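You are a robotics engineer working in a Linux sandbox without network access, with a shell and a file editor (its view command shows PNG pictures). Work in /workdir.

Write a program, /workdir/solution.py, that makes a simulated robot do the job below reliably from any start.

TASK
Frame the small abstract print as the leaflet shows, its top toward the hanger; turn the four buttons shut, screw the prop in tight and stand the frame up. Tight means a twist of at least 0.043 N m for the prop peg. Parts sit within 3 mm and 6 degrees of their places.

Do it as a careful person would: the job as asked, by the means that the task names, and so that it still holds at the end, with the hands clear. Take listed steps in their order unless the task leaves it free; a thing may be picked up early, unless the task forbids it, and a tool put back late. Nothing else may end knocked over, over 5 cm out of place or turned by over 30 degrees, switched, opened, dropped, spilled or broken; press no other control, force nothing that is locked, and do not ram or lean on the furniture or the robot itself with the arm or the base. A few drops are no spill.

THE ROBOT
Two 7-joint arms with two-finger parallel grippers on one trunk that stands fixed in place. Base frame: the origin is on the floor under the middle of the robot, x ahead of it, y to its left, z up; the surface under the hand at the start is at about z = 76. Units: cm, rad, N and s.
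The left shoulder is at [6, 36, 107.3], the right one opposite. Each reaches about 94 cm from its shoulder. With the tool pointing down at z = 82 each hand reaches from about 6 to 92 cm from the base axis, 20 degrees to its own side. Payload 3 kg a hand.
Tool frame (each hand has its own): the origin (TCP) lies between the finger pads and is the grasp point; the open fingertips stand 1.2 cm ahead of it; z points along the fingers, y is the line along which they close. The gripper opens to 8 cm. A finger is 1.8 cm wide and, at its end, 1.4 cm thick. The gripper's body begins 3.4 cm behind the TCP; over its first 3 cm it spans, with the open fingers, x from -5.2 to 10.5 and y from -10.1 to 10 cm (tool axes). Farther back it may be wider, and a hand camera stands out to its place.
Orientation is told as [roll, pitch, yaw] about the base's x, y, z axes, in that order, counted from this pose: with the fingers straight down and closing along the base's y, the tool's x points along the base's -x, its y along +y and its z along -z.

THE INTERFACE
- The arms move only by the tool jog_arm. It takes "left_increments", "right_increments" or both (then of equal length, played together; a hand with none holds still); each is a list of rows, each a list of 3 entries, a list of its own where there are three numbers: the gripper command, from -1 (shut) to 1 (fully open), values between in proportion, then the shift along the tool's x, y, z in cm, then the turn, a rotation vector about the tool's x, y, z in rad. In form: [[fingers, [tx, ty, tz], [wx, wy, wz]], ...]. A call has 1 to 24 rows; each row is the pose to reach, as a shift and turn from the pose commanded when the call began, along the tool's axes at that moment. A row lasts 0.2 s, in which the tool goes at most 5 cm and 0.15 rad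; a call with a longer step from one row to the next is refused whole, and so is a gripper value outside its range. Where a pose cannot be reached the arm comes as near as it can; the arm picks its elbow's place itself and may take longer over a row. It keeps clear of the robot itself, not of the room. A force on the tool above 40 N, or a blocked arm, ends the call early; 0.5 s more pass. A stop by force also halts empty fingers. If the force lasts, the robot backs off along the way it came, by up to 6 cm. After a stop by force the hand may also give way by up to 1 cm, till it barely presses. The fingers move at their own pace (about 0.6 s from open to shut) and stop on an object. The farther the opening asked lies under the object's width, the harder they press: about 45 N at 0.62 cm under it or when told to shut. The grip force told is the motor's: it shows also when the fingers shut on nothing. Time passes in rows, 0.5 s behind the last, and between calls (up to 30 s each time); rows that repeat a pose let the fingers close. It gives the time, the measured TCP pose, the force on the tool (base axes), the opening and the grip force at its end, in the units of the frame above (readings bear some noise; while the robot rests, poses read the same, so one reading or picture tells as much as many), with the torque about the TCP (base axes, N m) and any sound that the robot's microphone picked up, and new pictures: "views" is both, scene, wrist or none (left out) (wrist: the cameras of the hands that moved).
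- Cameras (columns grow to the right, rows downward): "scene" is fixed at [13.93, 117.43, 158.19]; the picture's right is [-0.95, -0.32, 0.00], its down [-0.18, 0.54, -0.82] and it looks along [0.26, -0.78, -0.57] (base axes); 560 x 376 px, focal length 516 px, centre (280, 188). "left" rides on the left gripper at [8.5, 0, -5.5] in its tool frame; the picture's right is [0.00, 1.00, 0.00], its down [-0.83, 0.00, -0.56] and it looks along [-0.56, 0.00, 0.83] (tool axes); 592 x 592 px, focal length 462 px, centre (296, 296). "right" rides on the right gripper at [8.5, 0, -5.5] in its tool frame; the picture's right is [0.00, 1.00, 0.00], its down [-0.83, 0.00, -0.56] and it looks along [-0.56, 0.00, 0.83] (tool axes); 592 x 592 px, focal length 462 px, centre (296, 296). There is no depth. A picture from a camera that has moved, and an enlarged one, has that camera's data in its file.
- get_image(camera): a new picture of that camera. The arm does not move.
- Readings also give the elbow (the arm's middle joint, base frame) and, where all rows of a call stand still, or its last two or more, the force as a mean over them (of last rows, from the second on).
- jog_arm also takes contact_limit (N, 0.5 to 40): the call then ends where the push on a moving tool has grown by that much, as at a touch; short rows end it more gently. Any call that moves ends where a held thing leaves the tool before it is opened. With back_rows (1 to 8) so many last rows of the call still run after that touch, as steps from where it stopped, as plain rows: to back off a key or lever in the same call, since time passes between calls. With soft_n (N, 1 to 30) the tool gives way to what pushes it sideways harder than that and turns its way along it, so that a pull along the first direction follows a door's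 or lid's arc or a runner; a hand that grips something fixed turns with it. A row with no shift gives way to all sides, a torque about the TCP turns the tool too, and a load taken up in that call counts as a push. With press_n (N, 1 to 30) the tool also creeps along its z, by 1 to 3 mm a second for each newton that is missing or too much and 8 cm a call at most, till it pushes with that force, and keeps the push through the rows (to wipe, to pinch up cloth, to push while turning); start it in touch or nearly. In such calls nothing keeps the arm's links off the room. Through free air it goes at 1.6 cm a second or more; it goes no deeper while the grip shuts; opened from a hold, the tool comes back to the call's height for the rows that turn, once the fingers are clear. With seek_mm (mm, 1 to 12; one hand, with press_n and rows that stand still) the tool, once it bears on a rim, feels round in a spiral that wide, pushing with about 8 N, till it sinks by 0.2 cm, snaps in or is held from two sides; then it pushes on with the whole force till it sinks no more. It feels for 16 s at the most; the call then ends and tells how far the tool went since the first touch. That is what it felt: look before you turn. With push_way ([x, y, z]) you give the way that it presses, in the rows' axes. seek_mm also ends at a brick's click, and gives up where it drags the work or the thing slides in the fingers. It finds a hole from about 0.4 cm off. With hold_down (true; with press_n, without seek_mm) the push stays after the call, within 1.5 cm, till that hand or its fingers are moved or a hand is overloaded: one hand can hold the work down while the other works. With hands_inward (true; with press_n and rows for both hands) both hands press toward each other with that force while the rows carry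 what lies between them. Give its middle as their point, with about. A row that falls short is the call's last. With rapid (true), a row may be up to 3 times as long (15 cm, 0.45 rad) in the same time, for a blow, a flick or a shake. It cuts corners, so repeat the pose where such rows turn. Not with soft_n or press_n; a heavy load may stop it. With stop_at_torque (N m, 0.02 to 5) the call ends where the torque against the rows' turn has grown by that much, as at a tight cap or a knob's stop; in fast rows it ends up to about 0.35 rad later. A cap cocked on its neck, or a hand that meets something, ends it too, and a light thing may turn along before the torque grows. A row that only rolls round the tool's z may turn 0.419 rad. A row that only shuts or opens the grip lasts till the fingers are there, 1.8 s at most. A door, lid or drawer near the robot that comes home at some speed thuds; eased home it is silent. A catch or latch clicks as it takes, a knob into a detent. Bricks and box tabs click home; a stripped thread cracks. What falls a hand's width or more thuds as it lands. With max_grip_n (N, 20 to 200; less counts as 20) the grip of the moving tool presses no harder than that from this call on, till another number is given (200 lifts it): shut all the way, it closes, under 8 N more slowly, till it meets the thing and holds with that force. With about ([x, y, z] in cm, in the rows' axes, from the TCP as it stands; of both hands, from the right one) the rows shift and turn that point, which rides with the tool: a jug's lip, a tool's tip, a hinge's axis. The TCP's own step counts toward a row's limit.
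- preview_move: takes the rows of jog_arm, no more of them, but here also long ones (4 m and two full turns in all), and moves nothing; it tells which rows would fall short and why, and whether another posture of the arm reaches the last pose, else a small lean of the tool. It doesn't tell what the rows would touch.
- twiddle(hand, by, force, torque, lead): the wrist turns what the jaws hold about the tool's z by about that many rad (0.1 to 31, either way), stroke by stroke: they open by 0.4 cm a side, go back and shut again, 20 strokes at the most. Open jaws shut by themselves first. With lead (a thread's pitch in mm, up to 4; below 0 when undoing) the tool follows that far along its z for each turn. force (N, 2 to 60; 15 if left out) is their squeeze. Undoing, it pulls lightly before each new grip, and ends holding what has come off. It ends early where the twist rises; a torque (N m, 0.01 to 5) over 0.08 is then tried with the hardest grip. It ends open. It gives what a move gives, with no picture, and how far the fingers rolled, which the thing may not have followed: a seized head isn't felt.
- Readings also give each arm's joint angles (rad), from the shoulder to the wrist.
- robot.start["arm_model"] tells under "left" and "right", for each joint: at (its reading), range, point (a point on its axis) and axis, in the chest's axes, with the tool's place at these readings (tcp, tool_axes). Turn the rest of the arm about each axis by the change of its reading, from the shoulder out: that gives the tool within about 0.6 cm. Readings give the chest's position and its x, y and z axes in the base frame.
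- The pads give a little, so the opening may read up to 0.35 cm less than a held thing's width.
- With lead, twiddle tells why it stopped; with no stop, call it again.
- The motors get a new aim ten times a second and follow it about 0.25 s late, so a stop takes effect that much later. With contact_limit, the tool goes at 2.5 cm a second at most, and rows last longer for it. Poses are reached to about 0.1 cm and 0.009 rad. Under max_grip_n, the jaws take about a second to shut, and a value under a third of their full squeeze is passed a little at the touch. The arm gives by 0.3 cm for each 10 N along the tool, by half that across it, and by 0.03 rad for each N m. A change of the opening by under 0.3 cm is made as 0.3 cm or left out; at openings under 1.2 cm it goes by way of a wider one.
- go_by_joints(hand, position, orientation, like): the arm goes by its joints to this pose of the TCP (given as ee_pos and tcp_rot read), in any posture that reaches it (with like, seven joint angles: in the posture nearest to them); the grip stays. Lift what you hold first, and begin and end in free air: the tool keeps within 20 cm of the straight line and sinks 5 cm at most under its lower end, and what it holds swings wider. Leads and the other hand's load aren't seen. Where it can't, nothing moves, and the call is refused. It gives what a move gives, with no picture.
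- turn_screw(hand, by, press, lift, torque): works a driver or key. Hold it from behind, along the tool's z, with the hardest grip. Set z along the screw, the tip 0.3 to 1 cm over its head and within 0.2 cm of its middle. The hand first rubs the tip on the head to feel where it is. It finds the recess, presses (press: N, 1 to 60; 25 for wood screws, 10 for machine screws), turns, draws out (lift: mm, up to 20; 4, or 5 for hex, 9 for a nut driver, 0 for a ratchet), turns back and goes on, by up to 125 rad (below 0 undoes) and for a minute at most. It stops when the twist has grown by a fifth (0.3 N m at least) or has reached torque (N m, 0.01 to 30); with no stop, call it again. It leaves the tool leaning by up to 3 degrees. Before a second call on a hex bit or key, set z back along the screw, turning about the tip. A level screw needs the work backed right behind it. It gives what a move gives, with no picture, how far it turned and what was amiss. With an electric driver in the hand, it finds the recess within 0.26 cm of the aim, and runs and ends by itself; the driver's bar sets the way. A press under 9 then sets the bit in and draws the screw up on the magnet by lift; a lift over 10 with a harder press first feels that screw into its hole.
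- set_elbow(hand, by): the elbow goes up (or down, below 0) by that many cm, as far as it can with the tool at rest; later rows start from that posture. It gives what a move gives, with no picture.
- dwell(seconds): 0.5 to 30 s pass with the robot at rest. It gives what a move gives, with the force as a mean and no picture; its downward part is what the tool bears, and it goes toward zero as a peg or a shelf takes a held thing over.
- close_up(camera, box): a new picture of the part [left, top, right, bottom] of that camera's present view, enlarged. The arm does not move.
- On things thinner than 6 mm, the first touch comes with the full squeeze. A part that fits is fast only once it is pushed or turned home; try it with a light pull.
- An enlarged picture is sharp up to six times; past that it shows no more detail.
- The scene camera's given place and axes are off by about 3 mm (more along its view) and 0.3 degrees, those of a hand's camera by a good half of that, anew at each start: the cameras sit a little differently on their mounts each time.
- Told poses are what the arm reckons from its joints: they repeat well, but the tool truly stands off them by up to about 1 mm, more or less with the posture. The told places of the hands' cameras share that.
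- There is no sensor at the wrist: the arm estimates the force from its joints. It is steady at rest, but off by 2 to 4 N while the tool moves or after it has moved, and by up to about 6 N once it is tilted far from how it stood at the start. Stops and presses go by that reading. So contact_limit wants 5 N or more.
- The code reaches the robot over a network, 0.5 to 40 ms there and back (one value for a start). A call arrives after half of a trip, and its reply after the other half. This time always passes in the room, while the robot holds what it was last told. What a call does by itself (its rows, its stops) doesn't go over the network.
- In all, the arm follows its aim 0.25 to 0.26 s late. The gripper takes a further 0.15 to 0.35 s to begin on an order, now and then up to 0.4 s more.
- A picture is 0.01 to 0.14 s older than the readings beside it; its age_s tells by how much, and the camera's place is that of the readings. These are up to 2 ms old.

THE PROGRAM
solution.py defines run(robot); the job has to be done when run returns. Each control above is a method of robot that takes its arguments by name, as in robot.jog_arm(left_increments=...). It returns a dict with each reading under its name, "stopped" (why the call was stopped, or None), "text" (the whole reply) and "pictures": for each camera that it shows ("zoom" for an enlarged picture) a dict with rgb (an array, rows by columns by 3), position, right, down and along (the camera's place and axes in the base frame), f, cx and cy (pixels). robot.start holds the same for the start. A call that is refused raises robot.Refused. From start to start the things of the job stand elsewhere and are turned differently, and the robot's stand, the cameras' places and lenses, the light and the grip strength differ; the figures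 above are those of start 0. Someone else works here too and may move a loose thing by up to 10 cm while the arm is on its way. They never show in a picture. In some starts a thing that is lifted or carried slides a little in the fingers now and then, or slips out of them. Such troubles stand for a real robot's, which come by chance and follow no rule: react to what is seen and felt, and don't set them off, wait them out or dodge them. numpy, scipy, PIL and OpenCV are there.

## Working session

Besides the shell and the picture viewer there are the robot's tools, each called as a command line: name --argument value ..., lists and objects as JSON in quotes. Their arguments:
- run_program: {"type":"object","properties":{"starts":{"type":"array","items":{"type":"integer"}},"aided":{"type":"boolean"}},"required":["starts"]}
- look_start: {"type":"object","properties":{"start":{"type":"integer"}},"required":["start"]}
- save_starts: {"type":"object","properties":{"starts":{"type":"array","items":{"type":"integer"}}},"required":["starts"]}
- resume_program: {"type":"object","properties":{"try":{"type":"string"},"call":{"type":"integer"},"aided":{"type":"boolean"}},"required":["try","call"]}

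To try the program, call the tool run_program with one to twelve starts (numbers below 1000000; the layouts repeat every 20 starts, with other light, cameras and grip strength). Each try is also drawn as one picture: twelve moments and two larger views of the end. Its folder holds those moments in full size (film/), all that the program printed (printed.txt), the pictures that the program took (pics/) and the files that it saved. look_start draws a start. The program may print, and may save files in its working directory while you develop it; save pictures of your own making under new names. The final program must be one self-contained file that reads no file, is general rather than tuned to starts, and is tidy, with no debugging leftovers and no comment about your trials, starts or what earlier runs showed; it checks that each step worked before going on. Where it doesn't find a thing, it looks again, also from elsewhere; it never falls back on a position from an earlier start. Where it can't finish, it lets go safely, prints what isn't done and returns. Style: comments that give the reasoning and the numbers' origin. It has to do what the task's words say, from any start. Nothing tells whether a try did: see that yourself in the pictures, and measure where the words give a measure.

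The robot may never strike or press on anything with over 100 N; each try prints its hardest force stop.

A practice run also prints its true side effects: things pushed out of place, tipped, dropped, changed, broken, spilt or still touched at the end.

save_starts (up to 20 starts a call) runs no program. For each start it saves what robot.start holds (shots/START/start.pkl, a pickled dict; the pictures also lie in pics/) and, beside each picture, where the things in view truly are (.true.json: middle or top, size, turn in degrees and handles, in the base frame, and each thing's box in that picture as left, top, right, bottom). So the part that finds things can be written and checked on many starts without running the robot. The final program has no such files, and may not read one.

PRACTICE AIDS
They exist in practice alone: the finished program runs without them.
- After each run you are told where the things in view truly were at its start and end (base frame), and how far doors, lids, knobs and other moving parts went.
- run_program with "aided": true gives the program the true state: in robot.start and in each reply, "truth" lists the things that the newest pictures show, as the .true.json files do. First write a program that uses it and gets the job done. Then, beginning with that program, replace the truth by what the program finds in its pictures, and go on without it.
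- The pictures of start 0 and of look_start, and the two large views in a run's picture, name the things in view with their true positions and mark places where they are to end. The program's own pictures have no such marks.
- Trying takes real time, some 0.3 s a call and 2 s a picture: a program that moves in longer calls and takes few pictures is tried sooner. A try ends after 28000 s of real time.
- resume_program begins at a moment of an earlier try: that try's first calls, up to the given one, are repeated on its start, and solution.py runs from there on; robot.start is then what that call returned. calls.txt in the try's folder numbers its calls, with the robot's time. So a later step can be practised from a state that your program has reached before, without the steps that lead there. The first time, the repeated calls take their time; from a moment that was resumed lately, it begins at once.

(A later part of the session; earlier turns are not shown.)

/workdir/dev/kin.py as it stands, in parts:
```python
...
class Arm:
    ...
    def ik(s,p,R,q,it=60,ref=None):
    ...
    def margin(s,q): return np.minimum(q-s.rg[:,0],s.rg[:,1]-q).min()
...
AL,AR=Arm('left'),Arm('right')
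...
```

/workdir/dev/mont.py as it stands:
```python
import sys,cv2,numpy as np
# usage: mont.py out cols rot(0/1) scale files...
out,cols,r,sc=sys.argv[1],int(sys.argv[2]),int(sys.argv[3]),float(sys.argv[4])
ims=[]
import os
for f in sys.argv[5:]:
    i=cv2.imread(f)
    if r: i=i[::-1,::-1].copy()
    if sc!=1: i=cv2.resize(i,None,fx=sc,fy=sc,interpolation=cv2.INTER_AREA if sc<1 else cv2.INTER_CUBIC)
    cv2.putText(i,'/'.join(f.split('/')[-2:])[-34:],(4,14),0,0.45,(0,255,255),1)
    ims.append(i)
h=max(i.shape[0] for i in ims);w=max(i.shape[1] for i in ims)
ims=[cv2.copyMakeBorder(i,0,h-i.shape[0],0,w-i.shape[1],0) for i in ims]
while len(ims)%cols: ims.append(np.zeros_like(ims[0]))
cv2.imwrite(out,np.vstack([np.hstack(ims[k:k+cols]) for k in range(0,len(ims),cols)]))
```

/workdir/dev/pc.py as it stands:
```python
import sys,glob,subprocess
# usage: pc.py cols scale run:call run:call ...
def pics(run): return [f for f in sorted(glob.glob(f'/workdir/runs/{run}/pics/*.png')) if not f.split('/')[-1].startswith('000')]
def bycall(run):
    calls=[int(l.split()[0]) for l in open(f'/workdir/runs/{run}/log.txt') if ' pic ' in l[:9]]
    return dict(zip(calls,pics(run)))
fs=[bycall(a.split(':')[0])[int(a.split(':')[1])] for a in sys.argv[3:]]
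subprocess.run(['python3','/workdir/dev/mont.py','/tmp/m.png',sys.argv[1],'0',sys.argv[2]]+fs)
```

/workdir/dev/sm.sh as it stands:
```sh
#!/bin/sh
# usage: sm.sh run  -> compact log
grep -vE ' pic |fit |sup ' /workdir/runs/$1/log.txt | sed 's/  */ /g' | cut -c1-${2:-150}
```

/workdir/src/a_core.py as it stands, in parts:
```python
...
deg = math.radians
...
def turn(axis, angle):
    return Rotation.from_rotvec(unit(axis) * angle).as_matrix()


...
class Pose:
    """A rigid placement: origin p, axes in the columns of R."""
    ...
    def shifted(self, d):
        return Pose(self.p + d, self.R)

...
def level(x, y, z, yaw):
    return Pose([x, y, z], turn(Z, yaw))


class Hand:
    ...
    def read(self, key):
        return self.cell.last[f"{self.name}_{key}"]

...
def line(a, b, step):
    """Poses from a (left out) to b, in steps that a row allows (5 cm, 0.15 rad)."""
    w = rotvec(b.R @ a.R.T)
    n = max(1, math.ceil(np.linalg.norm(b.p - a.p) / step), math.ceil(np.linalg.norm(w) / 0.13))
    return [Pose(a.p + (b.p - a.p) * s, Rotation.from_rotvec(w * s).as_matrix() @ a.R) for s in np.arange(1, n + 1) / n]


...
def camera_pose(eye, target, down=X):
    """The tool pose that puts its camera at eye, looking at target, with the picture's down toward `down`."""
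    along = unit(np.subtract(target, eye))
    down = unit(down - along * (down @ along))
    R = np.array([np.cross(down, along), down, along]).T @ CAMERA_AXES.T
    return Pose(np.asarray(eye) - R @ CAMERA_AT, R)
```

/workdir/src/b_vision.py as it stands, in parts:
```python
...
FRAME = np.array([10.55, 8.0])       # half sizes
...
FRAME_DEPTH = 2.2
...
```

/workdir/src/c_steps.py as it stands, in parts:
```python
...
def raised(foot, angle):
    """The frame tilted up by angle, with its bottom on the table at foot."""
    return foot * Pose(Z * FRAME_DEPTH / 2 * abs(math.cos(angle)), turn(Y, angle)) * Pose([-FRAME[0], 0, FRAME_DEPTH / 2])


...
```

run_program --starts '[17,9,4,2]' --aided true

```text
start 17: the program ran to its end; ended at 590 s after 268 calls; force stops 0; side effects: none; picture: runs/035_start17/film.png
truly, at the start (base frame, cm): small photo frame middle [31.9, 1.5, 77.1], turned -87.0 degrees; small pane middle [30.7, 35.1, 78.7], turned -91.0 degrees; window mount middle [30.5, 19.1, 78.7], turned -91.0 degrees; small abstract print middle [31.9, -16.0, 78.7], turned -92.0 degrees; small backing board middle [31.4, -31.9, 79.2], turned 88.0 degrees; prop peg middle [44.3, -24.2, 80.7], turned -92.0 degrees; spray bottle trigger middle [47.4, 43.6, 98.5], turned to -0.0 degrees (shut 0.0, open 20.0); spray bottle middle [48.0, 40.0, 89.5], turned -80.0 degrees; checked cloth middle [54.9, -38.2, 76.6], its own corners [[61.4, -42.8, 76.5], [63.1, -45.6, 76.3], [63.6, -45.0, 76.1], [55.2, -37.1, 77.0]], 26% lying open; dry-wipe marker middle [52.6, 29.6, 76.9], turned -108.0 degrees; marker cap middle [57.5, 28.0, 76.9], turned -108.0 degrees; tumbler middle [63.0, 31.0, 80.6], turned -90.0 degrees; print board middle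 [34.2, -24.0, 77.6], turned -92.0 degrees; sand abstract print middle [65.6, -23.3, 76.0], its own corners [[51.4, -11.9, 76.0], [50.2, -32.9, 76.0], [79.8, -34.7, 76.0], [81.1, -13.7, 76.0]], 100% lying open; kitten print middle [65.8, -23.2, 76.1], its own corners [[51.6, -11.9, 76.1], [50.5, -32.9, 76.1], [80.1, -34.4, 76.1], [81.2, -13.5, 76.1]], 100% lying open; rust abstract print middle [66.1, -23.1, 76.1], its own corners [[51.7, -11.9, 76.1], [50.7, -32.9, 76.1], [80.4, -34.2, 76.1], [81.4, -13.2, 76.1]], 100% lying open
truly, at the end (base frame, cm): small photo frame middle [38.0, -0.1, 77.1], turned 92.0 degrees; small abstract print middle [38.1, 0.0, 77.7], turned -89.0 degrees; small backing board middle [38.1, 0.0, 78.5], turned 92.0 degrees; prop peg middle [45.4, 0.2, 82.7], turned -87.0 degrees; spray bottle trigger middle [47.4, 43.6, 98.5], turned to -0.0 degrees (shut 0.0, open 20.0); spray bottle middle [48.0, 40.0, 89.5], turned -80.0 degrees; pane board middle [30.6, 27.1, 77.3], turned -91.0 degrees; print board middle [34.1, -23.9, 77.6], turned -91.0 degrees; dry-wipe marker middle [52.6, 29.6, 76.9], turned -108.0 degrees; checked cloth middle [54.9, -38.2, 76.6], its own corners [[61.4, -42.8, 76.5], [63.1, -45.6, 76.3], [63.6, -45.0, 76.1], [55.2, -37.1, 77.0]], 26% lying open
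truly, parts that move: spray bottle trigger turns from 0 (shut) to 20 (open) degrees: -0 at the start, -0 to -0 on the way, -0 at the end; upper left turn button turns from 0 (shut) to 180 (open) degrees: 0 at the start, 0 to 90.9 on the way, 90.9 at the end; lower left turn button turns from 0 (shut) to 180 (open) degrees: 0 at the start, 0 to 91.2 on the way, 91.2 at the end; upper right turn button turns from 0 (shut) to 180 (open) degrees: 0 at the start, 0 to 90.4 on the way, 90.4 at the end; lower right turn button turns from 0 (shut) to 180 (open) degrees: 0 at the start, 0 to 92 on the way, 92 at the end; left table drawer slides from 0 (shut) to 340 (open) mm: 0 at the start, 0 to 0 on the way, 0 at the end
258 SHORT right [ 30.6 -15.   92.2] [ 30.8 -22.5 104.6]  can: row 11 (row 11: joint 4 at its end (1 is at the shoulder); short by 1.6 cm and 0.105 rad)']
Stopped: the right arm did not get to [ 30.6 -15.   92.2]: out of reach. Not done: standing the frame up.
263 STOP ['let_go'] stopped in row 2 (left hand): the force on the tool changed by as much as was as
pinch  0.06 0.06  -0.00 -0.00 pinch  0.62 0.03 0.05  0.01 0.01 b-2 b-2 b-1 b-1 pm0.14 pm0.03 pm0.05

start 9: the program ran to its end; ended at 269 s after 164 calls; force stops 0; side effects: none; picture: runs/035_start9/film.png
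truly, at the start (base frame, cm): small photo frame middle [74.2, 5.7, 77.1], turned 87.0 degrees; small pane middle [66.0, 40.4, 78.7], turned -85.0 degrees; window mount middle [67.4, 24.5, 78.7], turned -85.0 degrees; small abstract print middle [66.4, -13.5, 78.7], turned -87.0 degrees; small backing board middle [67.4, -29.4, 79.2], turned 93.0 degrees; prop peg middle [79.6, -20.9, 80.7], turned -87.0 degrees; print board middle [69.4, -21.3, 77.6], turned -87.0 degrees; upper left turn button middle [69.3, -1.3, 78.6], turned to 0.0 degrees (shut 0.0, open 180.0); pane board middle [66.7, 32.4, 77.3], turned -85.0 degrees; upper right turn button middle [68.0, 13.2, 78.6], turned to 0.0 degrees (shut 0.0, open 180.0); right table drawer middle [74.7, -38.3, 67.1], slid to 0.0 (shut 0.0, open 34.0); checked cloth middle [89.8, -33.2, 76.6], its own corners [[96.4, -37.8, 76.5], [98.1, -40.6, 76.3], [98.6, -40.0, 76.1], [90.2, -32.1, 76.9]], 26% lying open; lower left turn button middle [79.8, -1.8, 78.6], turned to 0.0 degrees (shut 0.0, open 180.0); spray bottle trigger middle [82.4, 48.6, 98.5], turned to -0.0 degrees (shut 0.0, open 20.0)
truly, at the end (base frame, cm): small photo frame middle [77.7, 5.0, 77.1], turned 90.0 degrees; small pane middle [77.8, 4.9, 77.1], turned -90.0 degrees; window mount middle [77.8, 4.9, 77.4], turned -90.0 degrees; small abstract print middle [77.7, 4.9, 77.7], turned -90.0 degrees; small backing board middle [67.4, -29.4, 79.2], turned 93.0 degrees; prop peg middle [79.6, -20.9, 80.7], turned -87.0 degrees
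truly, parts that move: upper left turn button turns from 0 (shut) to 180 (open) degrees: 0 at the start, 0 to 0 on the way, 0 at the end; upper right turn button turns from 0 (shut) to 180 (open) degrees: 0 at the start, 0 to 0 on the way, 0 at the end; right table drawer slides from 0 (shut) to 340 (open) mm: 0 at the start, 0 to 0 on the way, 0 at the end; lower left turn button turns from 0 (shut) to 180 (open) degrees: 0 at the start, 0 to 0 on the way, 0 at the end; spray bottle trigger turns from 0 (shut) to 20 (open) degrees: -0 at the start, -0 to -0 on the way, -0 at the end; lower right turn button turns from 0 (shut) to 180 (open) degrees: 0 at the start, 0 to 0 on the way, 0 at the end; left table drawer slides from 0 (shut) to 340 (open) mm: 0 at the start, 0 to 0 on the way, 0 at the end
26 SHORT right [ 72.5  14.8 102.9] [ 68.6  11.9 104.2]  can: row 8 (row 8: the arm is stretched; short by 0.7 cm and 0.052 rad)']
147 SHORT right [ 53.4   5.3 122.4] [ 62.   -5.8 109.3]  can: row 5 (row 5: the arm would meet the other arm; short by 1.0 cm and 0.052 rad)']
149 SHORT right [ 52.2   5.3 120.9] [ 62.   -5.8 109.3]  can: row 1 (row 1: the arm would meet the other arm; short by 2.3 cm and 0.122 rad)']
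151 SHORT right [ 54.2   5.3 123.7] [ 62.   -5.8 109.3]  can: row 1 (row 1: the arm would meet the other arm; short by 2.2 cm and 0.122 rad)']
153 SHORT right [ 53.4  -6.7 122.4] [ 61.9  -5.8 109.6]  can: row 1 (row 1: the arm would meet the other arm; short by 1.4 cm and 0.105 rad)']
155 SHORT right [ 53.4  17.3 122.4] [ 61.9  -5.8 109.6]  can: row 1 (row 1: the arm would meet the other arm; short by 3.1 cm and 0.122 rad)']
Stopped: the frame is nowhere to be seen. Not done: the backing, the buttons, the peg, standing the frame up.
pinch  0.06 0.06  0.04 0.08 pinch  0.04 0.04

start 4: the program ran to its end; ended at 601 s after 269 calls; force stops 1, the hardest at 40 N; side effects: none; picture: runs/035_start4/film.png
truly, at the start (base frame, cm): small photo frame middle [38.6, 1.2, 77.1], turned -89.0 degrees; small pane middle [37.7, 37.0, 78.7], turned -89.0 degrees; window mount middle [37.9, 21.0, 78.7], turned -89.0 degrees; small abstract print middle [37.3, -18.6, 78.8], turned -89.0 degrees; small backing board middle [37.7, -34.5, 79.3], turned 92.0 degrees; prop peg middle [50.1, -26.3, 80.8], turned -88.0 degrees; sand abstract print middle [70.6, -23.3, 76.0], its own corners [[56.4, -11.9, 76.0], [55.2, -32.9, 76.0], [84.8, -34.7, 76.0], [86.1, -13.7, 76.0]], 100% lying open; kitten print middle [70.8, -23.2, 76.1], its own corners [[56.6, -11.9, 76.1], [55.5, -32.9, 76.1], [85.1, -34.4, 76.1], [86.2, -13.5, 76.1]], 100% lying open; rust abstract print middle [71.1, -23.1, 76.1], its own corners [[56.7, -11.9, 76.1], [55.7, -32.9, 76.1], [85.4, -34.2, 76.1], [86.4, -13.2, 76.1]], 100% lying open; checked cloth middle [59.8, -38.2, 76.6], its own corners [[66.4, -42.8, 76.5], [68.1, -45.6, 76.3], [68.6, -45.0, 76.1], [60.2, -37.1, 77.0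]], 26% lying open; spray bottle trigger middle [52.4, 43.6, 98.5], turned to -0.0 degrees (shut 0.0, open 20.0); framing leaflet middle [75.0, 6.8, 88.4], turned -90.0 degrees; spray bottle middle [53.0, 40.0, 89.5], turned -80.0 degrees; upper left turn button middle [43.0, 8.4, 78.6], turned to 0.0 degrees (shut 0.0, open 180.0); marker cap middle [62.5, 28.0, 76.9], turned -108.0 degrees; dry-wipe marker middle [57.6, 29.6, 76.9], turned -108.0 degrees
truly, at the end (base frame, cm): small photo frame middle [40.8, -0.8, 77.1], turned 96.0 degrees; small abstract print middle [40.9, -0.8, 77.7], turned -84.0 degrees; small backing board middle [40.9, -0.7, 78.5], turned 96.0 degrees; prop peg middle [48.1, 0.0, 82.7], turned -78.0 degrees; spray bottle trigger middle [52.4, 43.6, 98.5], turned to -0.0 degrees (shut 0.0, open 20.0); spray bottle middle [53.0, 40.0, 89.5], turned -80.0 degrees; pane board middle [37.8, 29.0, 77.3], turned -89.0 degrees; print board middle [40.0, -26.4, 77.7], turned -88.0 degrees
truly, parts that move: spray bottle trigger turns from 0 (shut) to 20 (open) degrees: -0 at the start, -0 to -0 on the way, -0 at the end; upper left turn button turns from 0 (shut) to 180 (open) degrees: 0 at the start, 0 to 89.7 on the way, 89.7 at the end; upper right turn button turns from 0 (shut) to 180 (open) degrees: 0 at the start, 0 to 92 on the way, 92 at the end; lower left turn button turns from 0 (shut) to 180 (open) degrees: 0 at the start, 0 to 87.8 on the way, 87.8 at the end; lower right turn button turns from 0 (shut) to 180 (open) degrees: -0 at the start, -0 to 92.2 on the way, 92.2 at the end; left table drawer slides from 0 (shut) to 340 (open) mm: 0 at the start, 0 to 0 on the way, 0 at the end
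259 SHORT right [ 34.3 -16.2  92.2] [ 33.8 -21.1 102.2]  can: row 12 (row 12: joint 4 at its end (1 is at the shoulder); short by 1.5 cm and 0.105 rad)']
Stopped: the right arm did not get to [ 34.3 -16.2  92.2]: out of reach. Not done: standing the frame up.
264 STOP ['let_go'] stopped in row 3 (left hand): the force on the tool changed by as much as was as
pinch  0.05 0.04  0.03 0.02 pinch  0.02 0.04  -0.03 -0.00 b-1 b2 b4 b4 pm0.23 pm0.03 pm0.01

start 2: the program ran to its end; ended at 612 s after 283 calls; force stops 0; side effects: none; picture: runs/035_start2/film.png
truly, at the start (base frame, cm): small photo frame middle [61.2, 18.2, 77.1], turned 89.0 degrees; small pane middle [50.4, 51.7, 78.7], turned -89.0 degrees; window mount middle [50.8, 35.7, 78.7], turned -89.0 degrees; small abstract print middle [52.3, -4.7, 78.7], turned -95.0 degrees; small backing board middle [50.9, -20.7, 79.2], turned 85.0 degrees; prop peg middle [64.3, -13.7, 80.7], turned -95.0 degrees; upper right turn button middle [54.7, 25.4, 78.6], turned to 0.0 degrees (shut 0.0, open 180.0); pane board middle [50.6, 43.7, 77.3], turned -89.0 degrees; lower right turn button middle [65.2, 25.3, 78.6], turned to 0.0 degrees (shut 0.0, open 180.0); checked cloth middle [74.9, -23.2, 76.6], its own corners [[81.4, -27.8, 76.5], [83.1, -30.6, 76.3], [83.6, -30.0, 76.1], [75.2, -22.1, 77.0]], 26% lying open; upper left turn button middle [56.6, 11.0, 78.6], turned to 0.0 degrees (shut 0.0, open 180.0); print board middle [54.1, -12.9, 77.6], turned -95.0 degrees; spray bottle middle [68.0, 55.0, 89.5], turned -80.0 degrees; sand abstract print middle [85.6, -8.3, 76.0], its own corners [[71.5, 3.1, 76.0], [70.2, -17.9, 76.0], [99.8, -19.7, 76.0], [101.1, 1.3, 76.0]], 100%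 lying open; lower left turn button middle [67.1, 10.9, 78.6], turned to 0.0 degrees (shut 0.0, open 180.0); kitten print middle [85.9, -8.2, 76.1], its own corners [[71.6, 3.1, 76.1], [70.5, -17.9, 76.1], [100.1, -19.4, 76.1], [101.2, 1.5, 76.1]], 100% lying open
truly, at the end (base frame, cm): small photo frame middle [66.9, 14.8, 86.3], turned 98.0 degrees; small pane middle [66.9, 14.8, 86.2], turned -82.0 degrees; window mount middle [67.2, 14.8, 86.1], turned -82.0 degrees; small abstract print middle [67.5, 14.9, 86.0], turned -82.0 degrees; small backing board middle [68.3, 14.9, 85.9], turned 98.0 degrees; prop peg middle [69.9, 15.1, 77.7], turned -78.0 degrees; pane board middle [50.6, 43.7, 77.3], turned -89.0 degrees
truly, parts that move: upper right turn button turns from 0 (shut) to 180 (open) degrees: 0 at the start, 0 to 92.7 on the way, 92.7 at the end; lower right turn button turns from 0 (shut) to 180 (open) degrees: 0 at the start, 0 to 88.1 on the way, 88.1 at the end; upper left turn button turns from 0 (shut) to 180 (open) degrees: 0 at the start, 0 to 88.8 on the way, 88.8 at the end; lower left turn button turns from 0 (shut) to 180 (open) degrees: 0 at the start, 0 to 86.5 on the way, 86.5 at the end; left table drawer slides from 0 (shut) to 340 (open) mm: 0 at the start, 0 to 0 on the way, 0 at the end; right table drawer slides from 0 (shut) to 340 (open) mm: 0 at the start, 0 to 0 on the way, 0 at the end
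24 SHORT right [ 58.2  18.4 105. ] [ 52.2  18.1 114.4]  can: row 3 (row 3: the arm is stretched; short by 3.7 cm and 0.035 rad)']
26 SHORT right [ 59.7  27.3 102.9] [ 55.2  21.7 109.6]  can: row 5 (row 5: the arm is stretched; short by 0.9 cm and 0.07 rad)']
The print is framed and the frame stands.
pinch  -0.02 -0.01  -0.04 -0.02 pinch  -0.05 -0.05 slid(-0.12 -0.23 0.0) -0.08 -0.08 b0 b5 b7 b11 pm0.13 pm0.00 pm0.07 tilt 44/0.76 tilt 109/0.89
```

```bash
cd /workdir; echo == 9; sed -n '/^13[6-9] /,/^150 /p' runs/035_start9/log.txt | sed 's/  */ /g' | cut -c1-150 | head -28; echo == 17; dev/sm.sh 035_start17 | sed -n '/^24[7-9] /,$p' | head -24; echo == 4; grep -n '40 N\|passed its limit' runs/035_start4/log.txt | cut -c1-330
```

```text
== 9
136 l jog lay_in<put_print [79.5 8.22 86.23] F [-1.7 -0.3 -0.1] w 1.53 q [-0.2, 1.1, 0.7, 1.3, 0.3, 0.8, -0.1] 
 T frame [77.7, 5.0, 77.1] 90.0 0 [76.0, 78.3]
 T pane [77.8, 4.9, 77.1] -90.0 0 [77.0, 77.3]
 T mount [77.8, 5.0, 77.4] -90.0 0 [77.2, 77.5]
 T print [77.6, 4.8, 78.5] -90.0 173 [77.5, 79.4]
137 l jog lay_in<put_print [79.52 8.92 81. ] F [1.4 0.2 0.3] w 5.54 q [0.0, 1.1, 0.4, 1.1, -0.0, 0.9, 0.2] 
 T print [77.6, 4.9, 77.7] -90.0 180 [77.6, 77.9]
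138 l jog lay_in<put_print [79.52 9.94 80.98] F [ 1.2 -0.7 0. ] w 5.54 q [0.0, 1.1, 0.4, 1.2, -0.0, 0.8, 0.2] 
139 l jog lay_in<put_print [79.5 9.94 85.01] F [-0.8 0.3 -0.6] w 5.54 q [0.0, 1.0, 0.4, 1.2, -0.0, 0.9, 0.2] 
140 l jog feel<settle [77.66 5.23 79.99] F [-1.2 0.3 -0.4] w 7.65 q [0.3, 1.1, 0.2, 1.0, -0.2, 1.0, 0.5] 
141 l jog feel<settle [77.71 5.23 79.09] F [-0.3 -0.4 0.9] w 7.65 q [0.3, 1.2, 0.2, 1.0, -0.2, 1.0, 0.5] stopped in row 13 (left hand): the force on t
 feel 0.04
142 l jog feel<settle [73.2 5.27 80.01] F [-0.3 -1. -2.2] w 7.65 q [0.3, 1.0, 0.2, 1.3, -0.2, 0.9, 0.5] 
143 l jog feel<settle [73.15 5.28 79.09] F [ 0.8 -0.1 -1.2] w 7.65 q [0.3, 1.0, 0.2, 1.3, -0.2, 0.9, 0.5] stopped in row 13 (left hand): the force on 
 feel 0.04
144 l jog settle<put_print [73.13 5.28 89.03] F [ 0.5 0.1 -3. ] w 7.65 q [0.3, 0.8, 0.2, 1.4, -0.2, 1.0, 0.5] 
145 r jog measure<measure_frame [ 66.75 -11.74 102.34] F [0.9 1.1 1.9] w 8.0 q [0.0, 0.3, 0.2, 2.0, 1.5, 0.9, 0.4] 
146 pic right measure<measure_frame<watch_frame
 fit frame_edges [77.66 5.02 78.2 ] -0.41 d [-0.02 -0.23 0. ] [ 0. 0. -0.17] [0.5 0.71 0.6 0.83]
147 r jog find<measure [ 61.97 -5.81 109.3 ] F [-1. 0.3 0.2] w 8.0 q [0.1, 0.2, 0.2, 1.9, 0.9, 1.0, 0.6] 
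 SHORT ['right hand out of reach, approached as far as the arm can: row 5 (row 5: the arm would meet the other arm; short by 1.0 cm and 0.052 rad)']
148 pic right find<measure<measure_frame
 fit frame_edges [90.9 0.55 77.97] 32.26 d [ 0.82 0.89 -0.23] [-0.91 -0.54 -0.51] [0. 0.29 0.44 0.2 ]
149 r jog find<measure [ 61.99 -5.83 109.31] F [-0.2 0.1 0.2] w 8.0 q [0.1, 0.2, 0.2, 1.9, 0.9, 1.0, 0.6] 
 SHORT ['right hand out of reach, approached as far as the arm can: row 1 (row 1: the arm would meet the other arm; short by 2.3 cm and 0.122 rad)']
150 pic right find<measure<measure_frame
== 17
247 r go_ unwind<park [ 34.92 -35.99 116.67] F [-0.1 1.4 -0.9] w 4.03 q [-0.1, -0.7, 0.1, 2.4, 0.0, 1.6, -0.0] 
248 r jog park<screw_in_peg [ 34.91 -36. 116.67] F [-0.2 1.3 -1. ] w 4.03 q [-0.1, -0.7, 0.1, 2.4, 0.0, 1.6, -0.0] 
249 l jog measure<measure_frame [ 35.15 16.49 101.2 ] F [-2.8 -0.3 -0.7] w 7.63 q [-0.1, -0.5, 0.2, 2.9, 1.4, 1.3, 0.8] 
251 l jog unwind<park [ 35.04 12.01 116.63] F [ 0.8 0.4 -1.2] w 7.63 q [0.0, -0.5, 0.5, 2.2, 0.3, 1.6, 0.4] 
252 l go_ unwind<park [ 34.98 11.94 116.67] F [-0.2 -0.4 -0.3] w 7.63 q [0.0, -0.5, 0.5, 2.2, 0.3, 1.6, 0.4] 
253 l jog park<stand_up [ 34.95 35.97 116.64] F [ 0.8 -1.3 -1. ] w 7.63 q [-0.1, -0.7, 0.1, 2.4, 0.1, 1.6, -0.1] 
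254 l jog stand_up [40.92 0.18 89.01] F [-2.3 0.2 0.6] w 4.03 q [-1.1, -0.3, 2.0, 2.6, -0.1, 0.2, 1.0] 
255 l jog stand_up [42.47 0.18 85.31] F [-2.5 0.3 1.7] w 4.03 q [-1.4, -0.4, 2.2, 2.5, 0.0, 0.1, 1.0] 
256 l jog stand_up [42.46 0.18 85.31] F [-2.5 0.2 1.7] w 1.21 q [-1.4, -0.4, 2.2, 2.5, 0.0, 0.1, 1.0] 
 T frame [38.9, 0.0, 84.5] 91.0 47 [76.0, 93.0]
 T pane [38.9, 0.0, 84.4] -89.0 47 [77.8, 91.0]
 T mount [39.1, 0.0, 84.6] -89.0 47 [78.0, 91.2]
 T print [39.3, 0.0, 84.8] -89.0 133 [78.2, 91.4]
 T backing [40.0, 0.1, 85.4] 91.0 47 [78.4, 92.3]
 T peg [48.0, 0.2, 82.9] -89.0 48 [79.6, 86.1]
257 l jog stand_up [49.93 0.25 84.62] F [0.6 0.7 2.9] w 1.21 q [-1.9, -0.7, 2.4, 1.8, 0.7, 1.3, 0.2] 
258 r jog stand_up [ 30.81 -22.5 104.62] F [ 1.8 -0.8 0.9] w 8.0 q [-0.7, -1.0, 0.5, 3.0, 1.3, 1.8, -0.0] 
 SHORT ['right hand out of reach, approached as far as the arm can: row 11 (row 11: joint 4 at its end (1 is at the shoulder); short by 1.6 cm and 0.1
259 r jog let_go [ 30.83 -22.58 105.92] F [ 2. -0.9 -0.5] w 8.0 q [-0.7, -1.0, 0.5, 3.0, 1.3, 1.8, -0.0] 
260 r jog unwind<park [ 34.94 -36.16 116.61] F [ 0.7 1.4 -0.5] w 8.0 q [-0.8, -0.9, 0.6, 2.4, 0.3, 1.7, -0.5] 
261 r go_ unwind<park [ 34.96 -36.01 116.65] F [-1.1 0.3 2.4] w 8.0 q [-0.1, -0.7, 0.1, 2.4, 0.0, 1.6, -0.1] 
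262 r jog park<let_go [ 34.95 -36.01 116.67] F [-1. 0.4 2.4] w 8.0 q [-0.1, -0.7, 0.1, 2.4, 0.0, 1.6, -0.1] 
263 l jog let_go [49.95 0.22 84.64] F [-0.1 -1.1 0.7] w 1.21 q [-1.9, -0.7, 2.4, 1.8, 0.7, 1.3, 0.2] stopped in row 2 (left hand): the force on the to
 T frame [38.0, -0.1, 77.1] 92.0 0 [76.0, 78.3]
== 4
126:85 l jog feel<settle [54.03  1.14 78.5 ] F [-0.9  0.3  0.4] w 7.58 q [0.9, 0.6, -0.3, 2.0, 0.3, 0.5, 0.4] stopped in row 18 (left hand): the force on the tool passed its limit at 40 N (the readings are from after the stop); the commanded pose is now the measured one
402:    ['stops so far: 1, the hardest at 40 N', 'fingers rolled: 16.005', 'strokes: 6']
405:    ['stops so far: 1, the hardest at 40 N', 'fingers rolled: 8.849', 'strokes: 5', 'stopped: the twist at the wrist rose to the torque asked for']
407:    ['stops so far: 1, the hardest at 40 N', 'fingers rolled: 0.052', 'strokes: 2', 'stopped: the twist at the wrist rose to the torque asked for']
```

```bash
cd /workdir; c=$(grep -E ' pic right measure' runs/035_start9/log.txt | tail -1 | cut -d' ' -f1); echo $c; python3 dev/pc.py 1 1 035_start9:$c
```

```text
146
```

View /tmp/m.png

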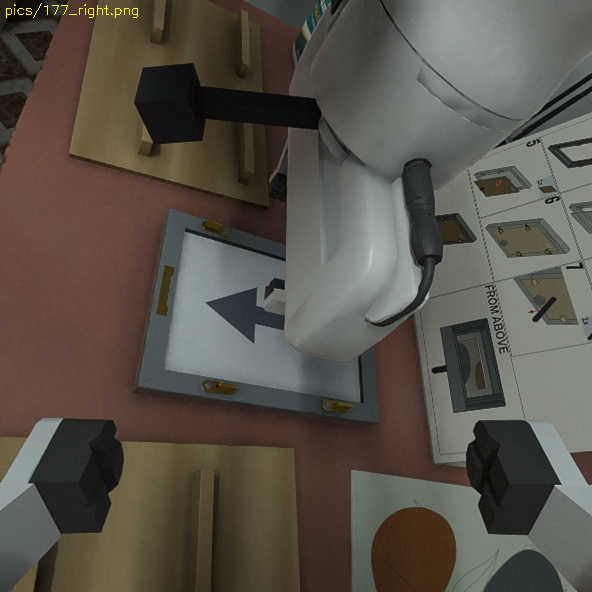

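```bash
cd /workdir; dev/sm.sh 035_start4 260 | sed -n '/^83 /,/^88 /p'; for r in 035_start17 035_start4 035_start2 035_start9; do grep -h 'feel<settle.*stopped' runs/$r/log.txt | sed 's/.*stopped in row \([0-9]*\).*: the force on the tool \(.*\)(the readings.*/\1 \2/' | cut -c1-110; done | sort | uniq -c | head -30; dev/sm.sh 035_start2 | sed -n '/stand_up/,$p' | grep -v ' T \(pane\|mount\|print\|backing\)' | head -40
```

```text
83 l jog lay_in<put_pane [49.47 5.87 85. ] F [-1.9 -1.6 -2. ] w 5.47 q [0.7, 0.3, -0.0, 2.4, 0.8, 0.4, -0.2] 
84 l jog feel<settle [53.98 1.23 80.04] F [-0.6 -0.8 0. ] w 7.58 q [1.0, 0.6, -0.3, 2.0, 0.3, 0.6, 0.4] 
85 l jog feel<settle [54.03 1.14 78.5 ] F [-0.9 0.3 0.4] w 7.58 q [0.9, 0.6, -0.3, 2.0, 0.3, 0.5, 0.4] stopped in row 18 (left hand): the force on the tool passed its limit at 40 N (the readings are from after the stop); the commanded pose is now the measured 
 feel 0.05
86 l jog feel<settle [44.98 1.25 80. ] F [-1.4 0.1 0. ] w 7.58 q [1.1, 0.4, -0.3, 2.3, 0.3, 0.4, 0.5] 
87 l jog feel<settle [44.98 1.19 78.49] F [-0.8 -0.3 0.7] w 7.58 q [1.0, 0.5, -0.3, 2.3, 0.3, 0.4, 0.5] stopped in row 18 (left hand): the force on the tool changed by as much as was asked; the commanded pose now lies on the row's line, as far along as the too
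 feel 0.04
88 l jog settle<put_pane [44.94 1.24 88.48] F [-0.1 -1.3 -1.1] w 7.58 q [1.1, 0.2, -0.4, 2.3, 0.2, 0.6, 0.6] 
      1 107 l jog feel<settle [54.1   0.75 78.78] F [-1.2  0.   0.6] w 7.58 q [0.1, 0.7, 0.6, 2.0, -0.6, 0.6, 1.0] sto
      1 109 l jog feel<settle [40.18  1.11 78.75] F [-0.8 -0.1  0.3] w 7.6 q [-1.2, -0.8, 2.1, 2.3, 1.2, 0.8, -0.0] st
      1 109 l jog feel<settle [45.14  0.78 78.77] F [-1.2  1.   0.4] w 7.58 q [0.1, 0.6, 0.6, 2.2, -0.7, 0.5, 1.2] sto
      1 110 l jog feel<settle [73.26  5.37 78.83] F [-1.4 -2.3  1.8] w 7.65 q [0.2, 1.0, 0.3, 1.3, -0.3, 0.9, 0.6] sto
      1 140 l jog feel<settle [49.22  0.99 79.67] F [-2.6  0.1  0.1] w 7.63 q [0.6, 0.5, 0.1, 2.2, -0.1, 0.5, 0.7] sto
      1 140 l jog feel<settle [54.09  0.64 79.07] F [-0.9  0.1  1.5] w 7.65 q [0.3, 0.6, 0.3, 2.0, -0.3, 0.6, 0.9] sto
      1 141 l jog feel<settle [77.71  5.23 79.09] F [-0.3 -0.4  0.9] w 7.65 q [0.3, 1.2, 0.2, 1.0, -0.2, 1.0, 0.5] sto
      1 142 l jog feel<settle [45.05  0.65 79.09] F [-0.4 -0.1  1. ] w 7.65 q [0.4, 0.5, 0.3, 2.3, -0.4, 0.4, 1.0] sto
      1 143 l jog feel<settle [49.22  1.06 79.08] F [-1.4 -1.1  0.4] w 7.63 q [0.6, 0.5, 0.1, 2.2, -0.1, 0.4, 0.7] sto
      1 143 l jog feel<settle [73.15  5.28 79.09] F [ 0.8 -0.1 -1.2] w 7.65 q [0.3, 1.0, 0.2, 1.3, -0.2, 0.9, 0.5] sto
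      1 145 l jog feel<settle [40.19  1.12 79.1 ] F [-0.6 -0.3  0.7] w 7.63 q [0.7, 0.4, 0.1, 2.4, -0.1, 0.3, 0.9] sto
      1 174 r jog feel<settle [39.51  0.07 79.36] F [-1.1  2.5  2.6] w 7.56 q [0.6, 0.4, 0.2, 2.4, -0.2, 0.4, 1.0] sto
      1 176 r jog feel<settle [30.43  0.35 79.36] F [-1.4  1.3  2.4] w 7.56 q [0.7, 0.3, 0.2, 2.6, -0.2, 0.3, 1.2] sto
      1 177 r jog feel<settle [32.62  0.43 79.35] F [-1.4  1.   1.5] w 7.55 q [0.8, 0.3, 0.1, 2.5, -0.1, 0.3, 1.1] sto
      1 18 passed its limit at 40 N 
      1 82 l jog feel<settle [70.98 15.58 78.43] F [-0.9  0.4  1.7] w 7.66 q [0.5, 0.8, -0.2, 1.6, 0.2, 0.7, 0.2] stop
      1 84 l jog feel<settle [61.94 15.6  78.44] F [-0.5 -1.3  1. ] w 7.66 q [0.5, 0.6, -0.2, 2.0, 0.2, 0.5, 0.2] stop
      1 85 l jog feel<settle [49.26  1.42 78.51] F [-1.1 -1.6  0.1] w 7.56 q [1.0, 0.6, -0.3, 2.2, 0.4, 0.5, 0.4] stop
      1 86 l jog feel<settle [77.91  5.69 78.51] F [-0.1 -1.1  0.2] w 7.58 q [0.4, 1.2, 0.0, 1.0, -0.0, 1.0, 0.4] stop
      1 87 l jog feel<settle [40.18  1.58 78.51] F [-1.2 -1.7  1.9] w 7.56 q [1.2, 0.4, -0.3, 2.4, 0.4, 0.3, 0.5] stop
      1 87 l jog feel<settle [44.98  1.19 78.49] F [-0.8 -0.3  0.7] w 7.58 q [1.0, 0.5, -0.3, 2.3, 0.3, 0.4, 0.5] stop
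      1 88 l jog feel<settle [73.25  5.77 78.51] F [ 0.  -1.2 -0.8] w 7.58 q [0.4, 1.0, 0.0, 1.3, -0.0, 0.8, 0.4] stop
260 l jog park<stand_up [ 34.92 36.01 116.68] F [-0.8 0.1 0.1] w 1.99 q [-0.1, -0.7, 0.1, 2.4, 0.0, 1.7, -0.1] 
261 l jog stand_up [58.29 13.24 88.15] F [-1.6 -0.6 1. ] w 3.99 q [-1.6, -0.8, 2.0, 2.5, -0.5, -0.3, 1.4] 
262 l jog stand_up [61. 13.67 85.31] F [-1. -0.2 2.2] w 3.99 q [-1.7, -0.9, 2.1, 2.4, -0.5, -0.3, 1.4] 
263 l jog stand_up [61.01 13.67 85.31] F [-0.7 -0.3 2. ] w 1.15 q [-1.7, -0.9, 2.1, 2.4, -0.5, -0.3, 1.4] 
 T frame [57.6, 13.2, 84.2] 98.0 44 [76.0, 92.3]
 T peg [66.7, 14.4, 83.0] -91.0 45 [79.5, 86.4]
264 l jog stand_up [68.45 14.65 84.88] F [0.3 2. 7.7] w 1.15 q [-2.5, -0.7, 2.8, 1.7, 0.4, 0.9, 0.2] 
265 r jog stand_up [51.02 -2.78 92.2 ] F [ 0.9 1.4 -1.9] w 8.01 q [0.2, 0.3, 0.2, 2.4, 1.9, 1.1, -0.4] 
267 r jog stand_up [52.2 2. 90.54] F [ 0. 1. -1.8] w 8.01 q [0.3, 0.4, 0.2, 2.2, 2.0, 1.0, -0.4] 
268 r jog stand_up [52.53 4.9 89.88] F [-0.1 0.3 -1.2] w 8.01 q [0.3, 0.5, 0.2, 2.2, 2.0, 1.0, -0.4] 
269 r jog stand_up [52.53 4.93 89.95] F [-2.2 -1.1 -0.6] w 2.17 q [0.3, 0.5, 0.2, 2.2, 2.0, 1.0, -0.4] 
270 l jog stand_up [68.45 14.58 84.91] F [-1.9 -0.6 0.3] w 3.95 q [-2.5, -0.7, 2.8, 1.7, 0.4, 0.9, 0.2] 
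271 l jog stand_up [ 68.41 14.7 102.57] F [-0.7 0.5 -0.5] w 3.95 q [-2.2, -0.6, 2.3, 1.6, 0.4, 1.3, 0.2] 
272 l jog unwind<park [ 34.97 12.08 116.61] F [ 0.2 -0.5 1.3] w 3.95 q [-1.8, 0.6, 2.5, 2.3, -0.1, 1.5, 0.9] 
273 l go_ unwind<park [ 35.02 11.97 116.66] F [-1.6 -0.9 0.9] w 3.95 q [0.0, -0.5, 0.5, 2.2, 0.3, 1.6, 0.4] 
274 l jog park<stand_up [ 34.94 36.03 116.64] F [-0.1 0.5 0.5] w 3.95 q [-0.1, -0.7, 0.1, 2.4, 0.0, 1.7, -0.1] 
 T frame [66.9, 14.8, 86.7] 97.0 107 [76.3, 97.2]
 T peg [70.0, 15.1, 78.1] -79.0 107 [76.1, 80.0]
275 r jog stand_up [70.29 7.64 94.74] F [-0.4 0.4 -4.4] w 2.17 q [0.3, 0.9, 0.1, 1.3, 1.3, 1.2, 1.4] 
 T frame [66.7, 14.8, 86.4] 98.0 108 [76.0, 96.9]
 T peg [69.8, 15.1, 77.7] -78.0 108 [75.7, 79.7]
276 r jog stand_up [70.23 7.67 94.4 ] F [ 0.1 -0.7 -3.2] w 2.17 q [0.3, 0.9, 0.1, 1.3, 1.3, 1.2, 1.4] 
 T frame [66.9, 14.8, 86.3] 98.0 109 [76.0, 96.7]
277 r jog stand_up [70.26 7.67 94.45] F [ 0.7 0.3 -0.2] w 8.01 q [0.3, 0.9, 0.1, 1.3, 1.3, 1.2, 1.4] 
278 r jog stand_up [72.13 0.35 97. ] F [ 0.5 0.2 -1.5] w 8.01 q [0.2, 0.8, 0.1, 1.3, 1.2, 1.3, 1.4] 
280 r jog stand_up [ 72.11 -4.66 107.09] F [ 0.6 0. -1.4] w 8.01 q [0.1, 0.7, 0.1, 1.4, 1.2, 1.5, 1.5] 
281 r jog unwind<park [ 34.96 -36.01 116.62] F [0.8 0.1 0.4] w 8.01 q [0.1, -0.7, -0.1, 2.4, -0.0, 1.6, 0.0] 
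282 r go_ unwind<park [ 34.97 -35.97 116.64] F [ 0.8 -0.3 1.4] w 8.01 q [-0.1, -0.7, 0.1, 2.4, 0.0, 1.6, -0.1] 
283 r jog park<stand_up [ 34.97 -35.98 116.65] F [ 0.8 -0.2 1.4] w 8.01 q [-0.1, -0.7, 0.1, 2.4, 0.0, 1.6, -0.1] 
```

```bash
cd /workdir; cat > /tmp/t.py <<'E'
exec(open('/workdir/dev/kin.py').read())
exec(''.join(open(f).read() for f in sorted(__import__('glob').glob('/workdir/src/*.py'))))
np.set_printoptions(precision=1,suppress=True,linewidth=200)
def path(arm,q,poses):
    out=[]; worst=9; q4=0
    for P in poses:
        ref=np.array([q[0]+q[2],q[1],0,q[3],q[4],q[5],q[6]])*0+q
        q,e=arm.ik(P.p,P.R,q,it=25)
        if e>0.3: return None,q
        worst=min(worst,arm.margin(q)); q4=max(q4,q[3])
    return (round(worst,2),round(q4,2)),q
home=camera_pose([28,-36,124],[46,-36,76])
for bx,fx,y in ((31,35,0),(31,39,0),(31,35,15),(31,39,15),(37,39,0),(41,41,2),(46,46,18),(52,52,14),(57,57,2),(66,62,5)):
    row=[]
    for ang in (-5,5,20):
        foot=level(fx+10.55,y,76,deg(4))
        on_rail = Pose([2 - FRAME[0], 0.6 - FRAME[1], -FRAME_DEPTH / 2], turn(Z, -deg(ang)) @ np.array([-X, Z, Y]).T)
        g=raised(foot,deg(45))*on_rail; b=-g.R[:,2]
        via=g.shifted(b*10+Z*8); via.p[0]=max(via.p[0],46)
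        pts=[via,g.shifted(b*8),g]; P=[q for a,c in zip([home]+pts,pts) for q in line(a,c,4)]
        sh=X*min(bx+11-foot.p[0],0); P+=[raised(foot.shifted(sh*s),deg(45+63*s))*on_rail for s in np.linspace(0,1,15)]
        P+=line(P[-1],P[-1].shifted(-P[-1].R[:,2]*8),4); e=P[-1]
        r,q=path(AR,np.array([0,-0.7,0,2.4,0,1.6,0]),P); row.append((ang,r))
    print(bx,fx,y,row,e.p)
E
python3 /tmp/t.py
```

```text
31 35 0 [(-5, (np.float64(0.29), np.float64(2.74))), (5, (np.float64(0.16), np.float64(2.88))), (20, None)] [ 49.8 -14.4  97.1]
31 39 0 [(-5, (np.float64(0.4), np.float64(2.64))), (5, (np.float64(0.27), np.float64(2.77))), (20, (np.float64(0.07), np.float64(2.96)))] [ 49.8 -14.4  97.1]
31 35 15 [(-5, (np.float64(0.39), np.float64(2.64))), (5, (np.float64(0.27), np.float64(2.77))), (20, (np.float64(0.17), np.float64(2.87)))] [49.8  0.6 97.1]
31 39 15 [(-5, (np.float64(0.49), np.float64(2.54))), (5, (np.float64(0.37), np.float64(2.67))), (20, (np.float64(0.26), np.float64(2.78)))] [49.8  0.6 97.1]
37 39 0 [(-5, (np.float64(0.4), np.float64(2.64))), (5, (np.float64(0.27), np.float64(2.77))), (20, (np.float64(0.07), np.float64(2.96)))] [ 55.8 -14.4  97.1]
41 41 2 [(-5, (np.float64(0.46), np.float64(2.58))), (5, (np.float64(0.32), np.float64(2.71))), (20, (np.float64(0.14), np.float64(2.9)))] [ 59.3 -12.4  97.1]
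46 46 18 [(-5, (np.float64(0.53), np.float64(2.51))), (5, (np.float64(0.48), np.float64(2.56))), (20, (np.float64(0.42), np.float64(2.62)))] [64.3  3.6 97.1]
52 52 14 [(-5, (np.float64(0.61), np.float64(2.43))), (5, (np.float64(0.54), np.float64(2.49))), (20, (np.float64(0.44), np.float64(2.6)))] [70.3 -0.4 97.1]
57 57 2 [(-5, (np.float64(0.63), np.float64(2.41))), (5, (np.float64(0.62), np.float64(2.42))), (20, (np.float64(0.53), np.float64(2.51)))] [ 75.3 -12.4  97.1]
66 62 5 [(-5, (np.float64(0.61), np.float64(2.4))), (5, (np.float64(0.63), np.float64(2.41))), (20, (np.float64(0.6), np.float64(2.42)))] [80.3 -9.4 97.1]
```

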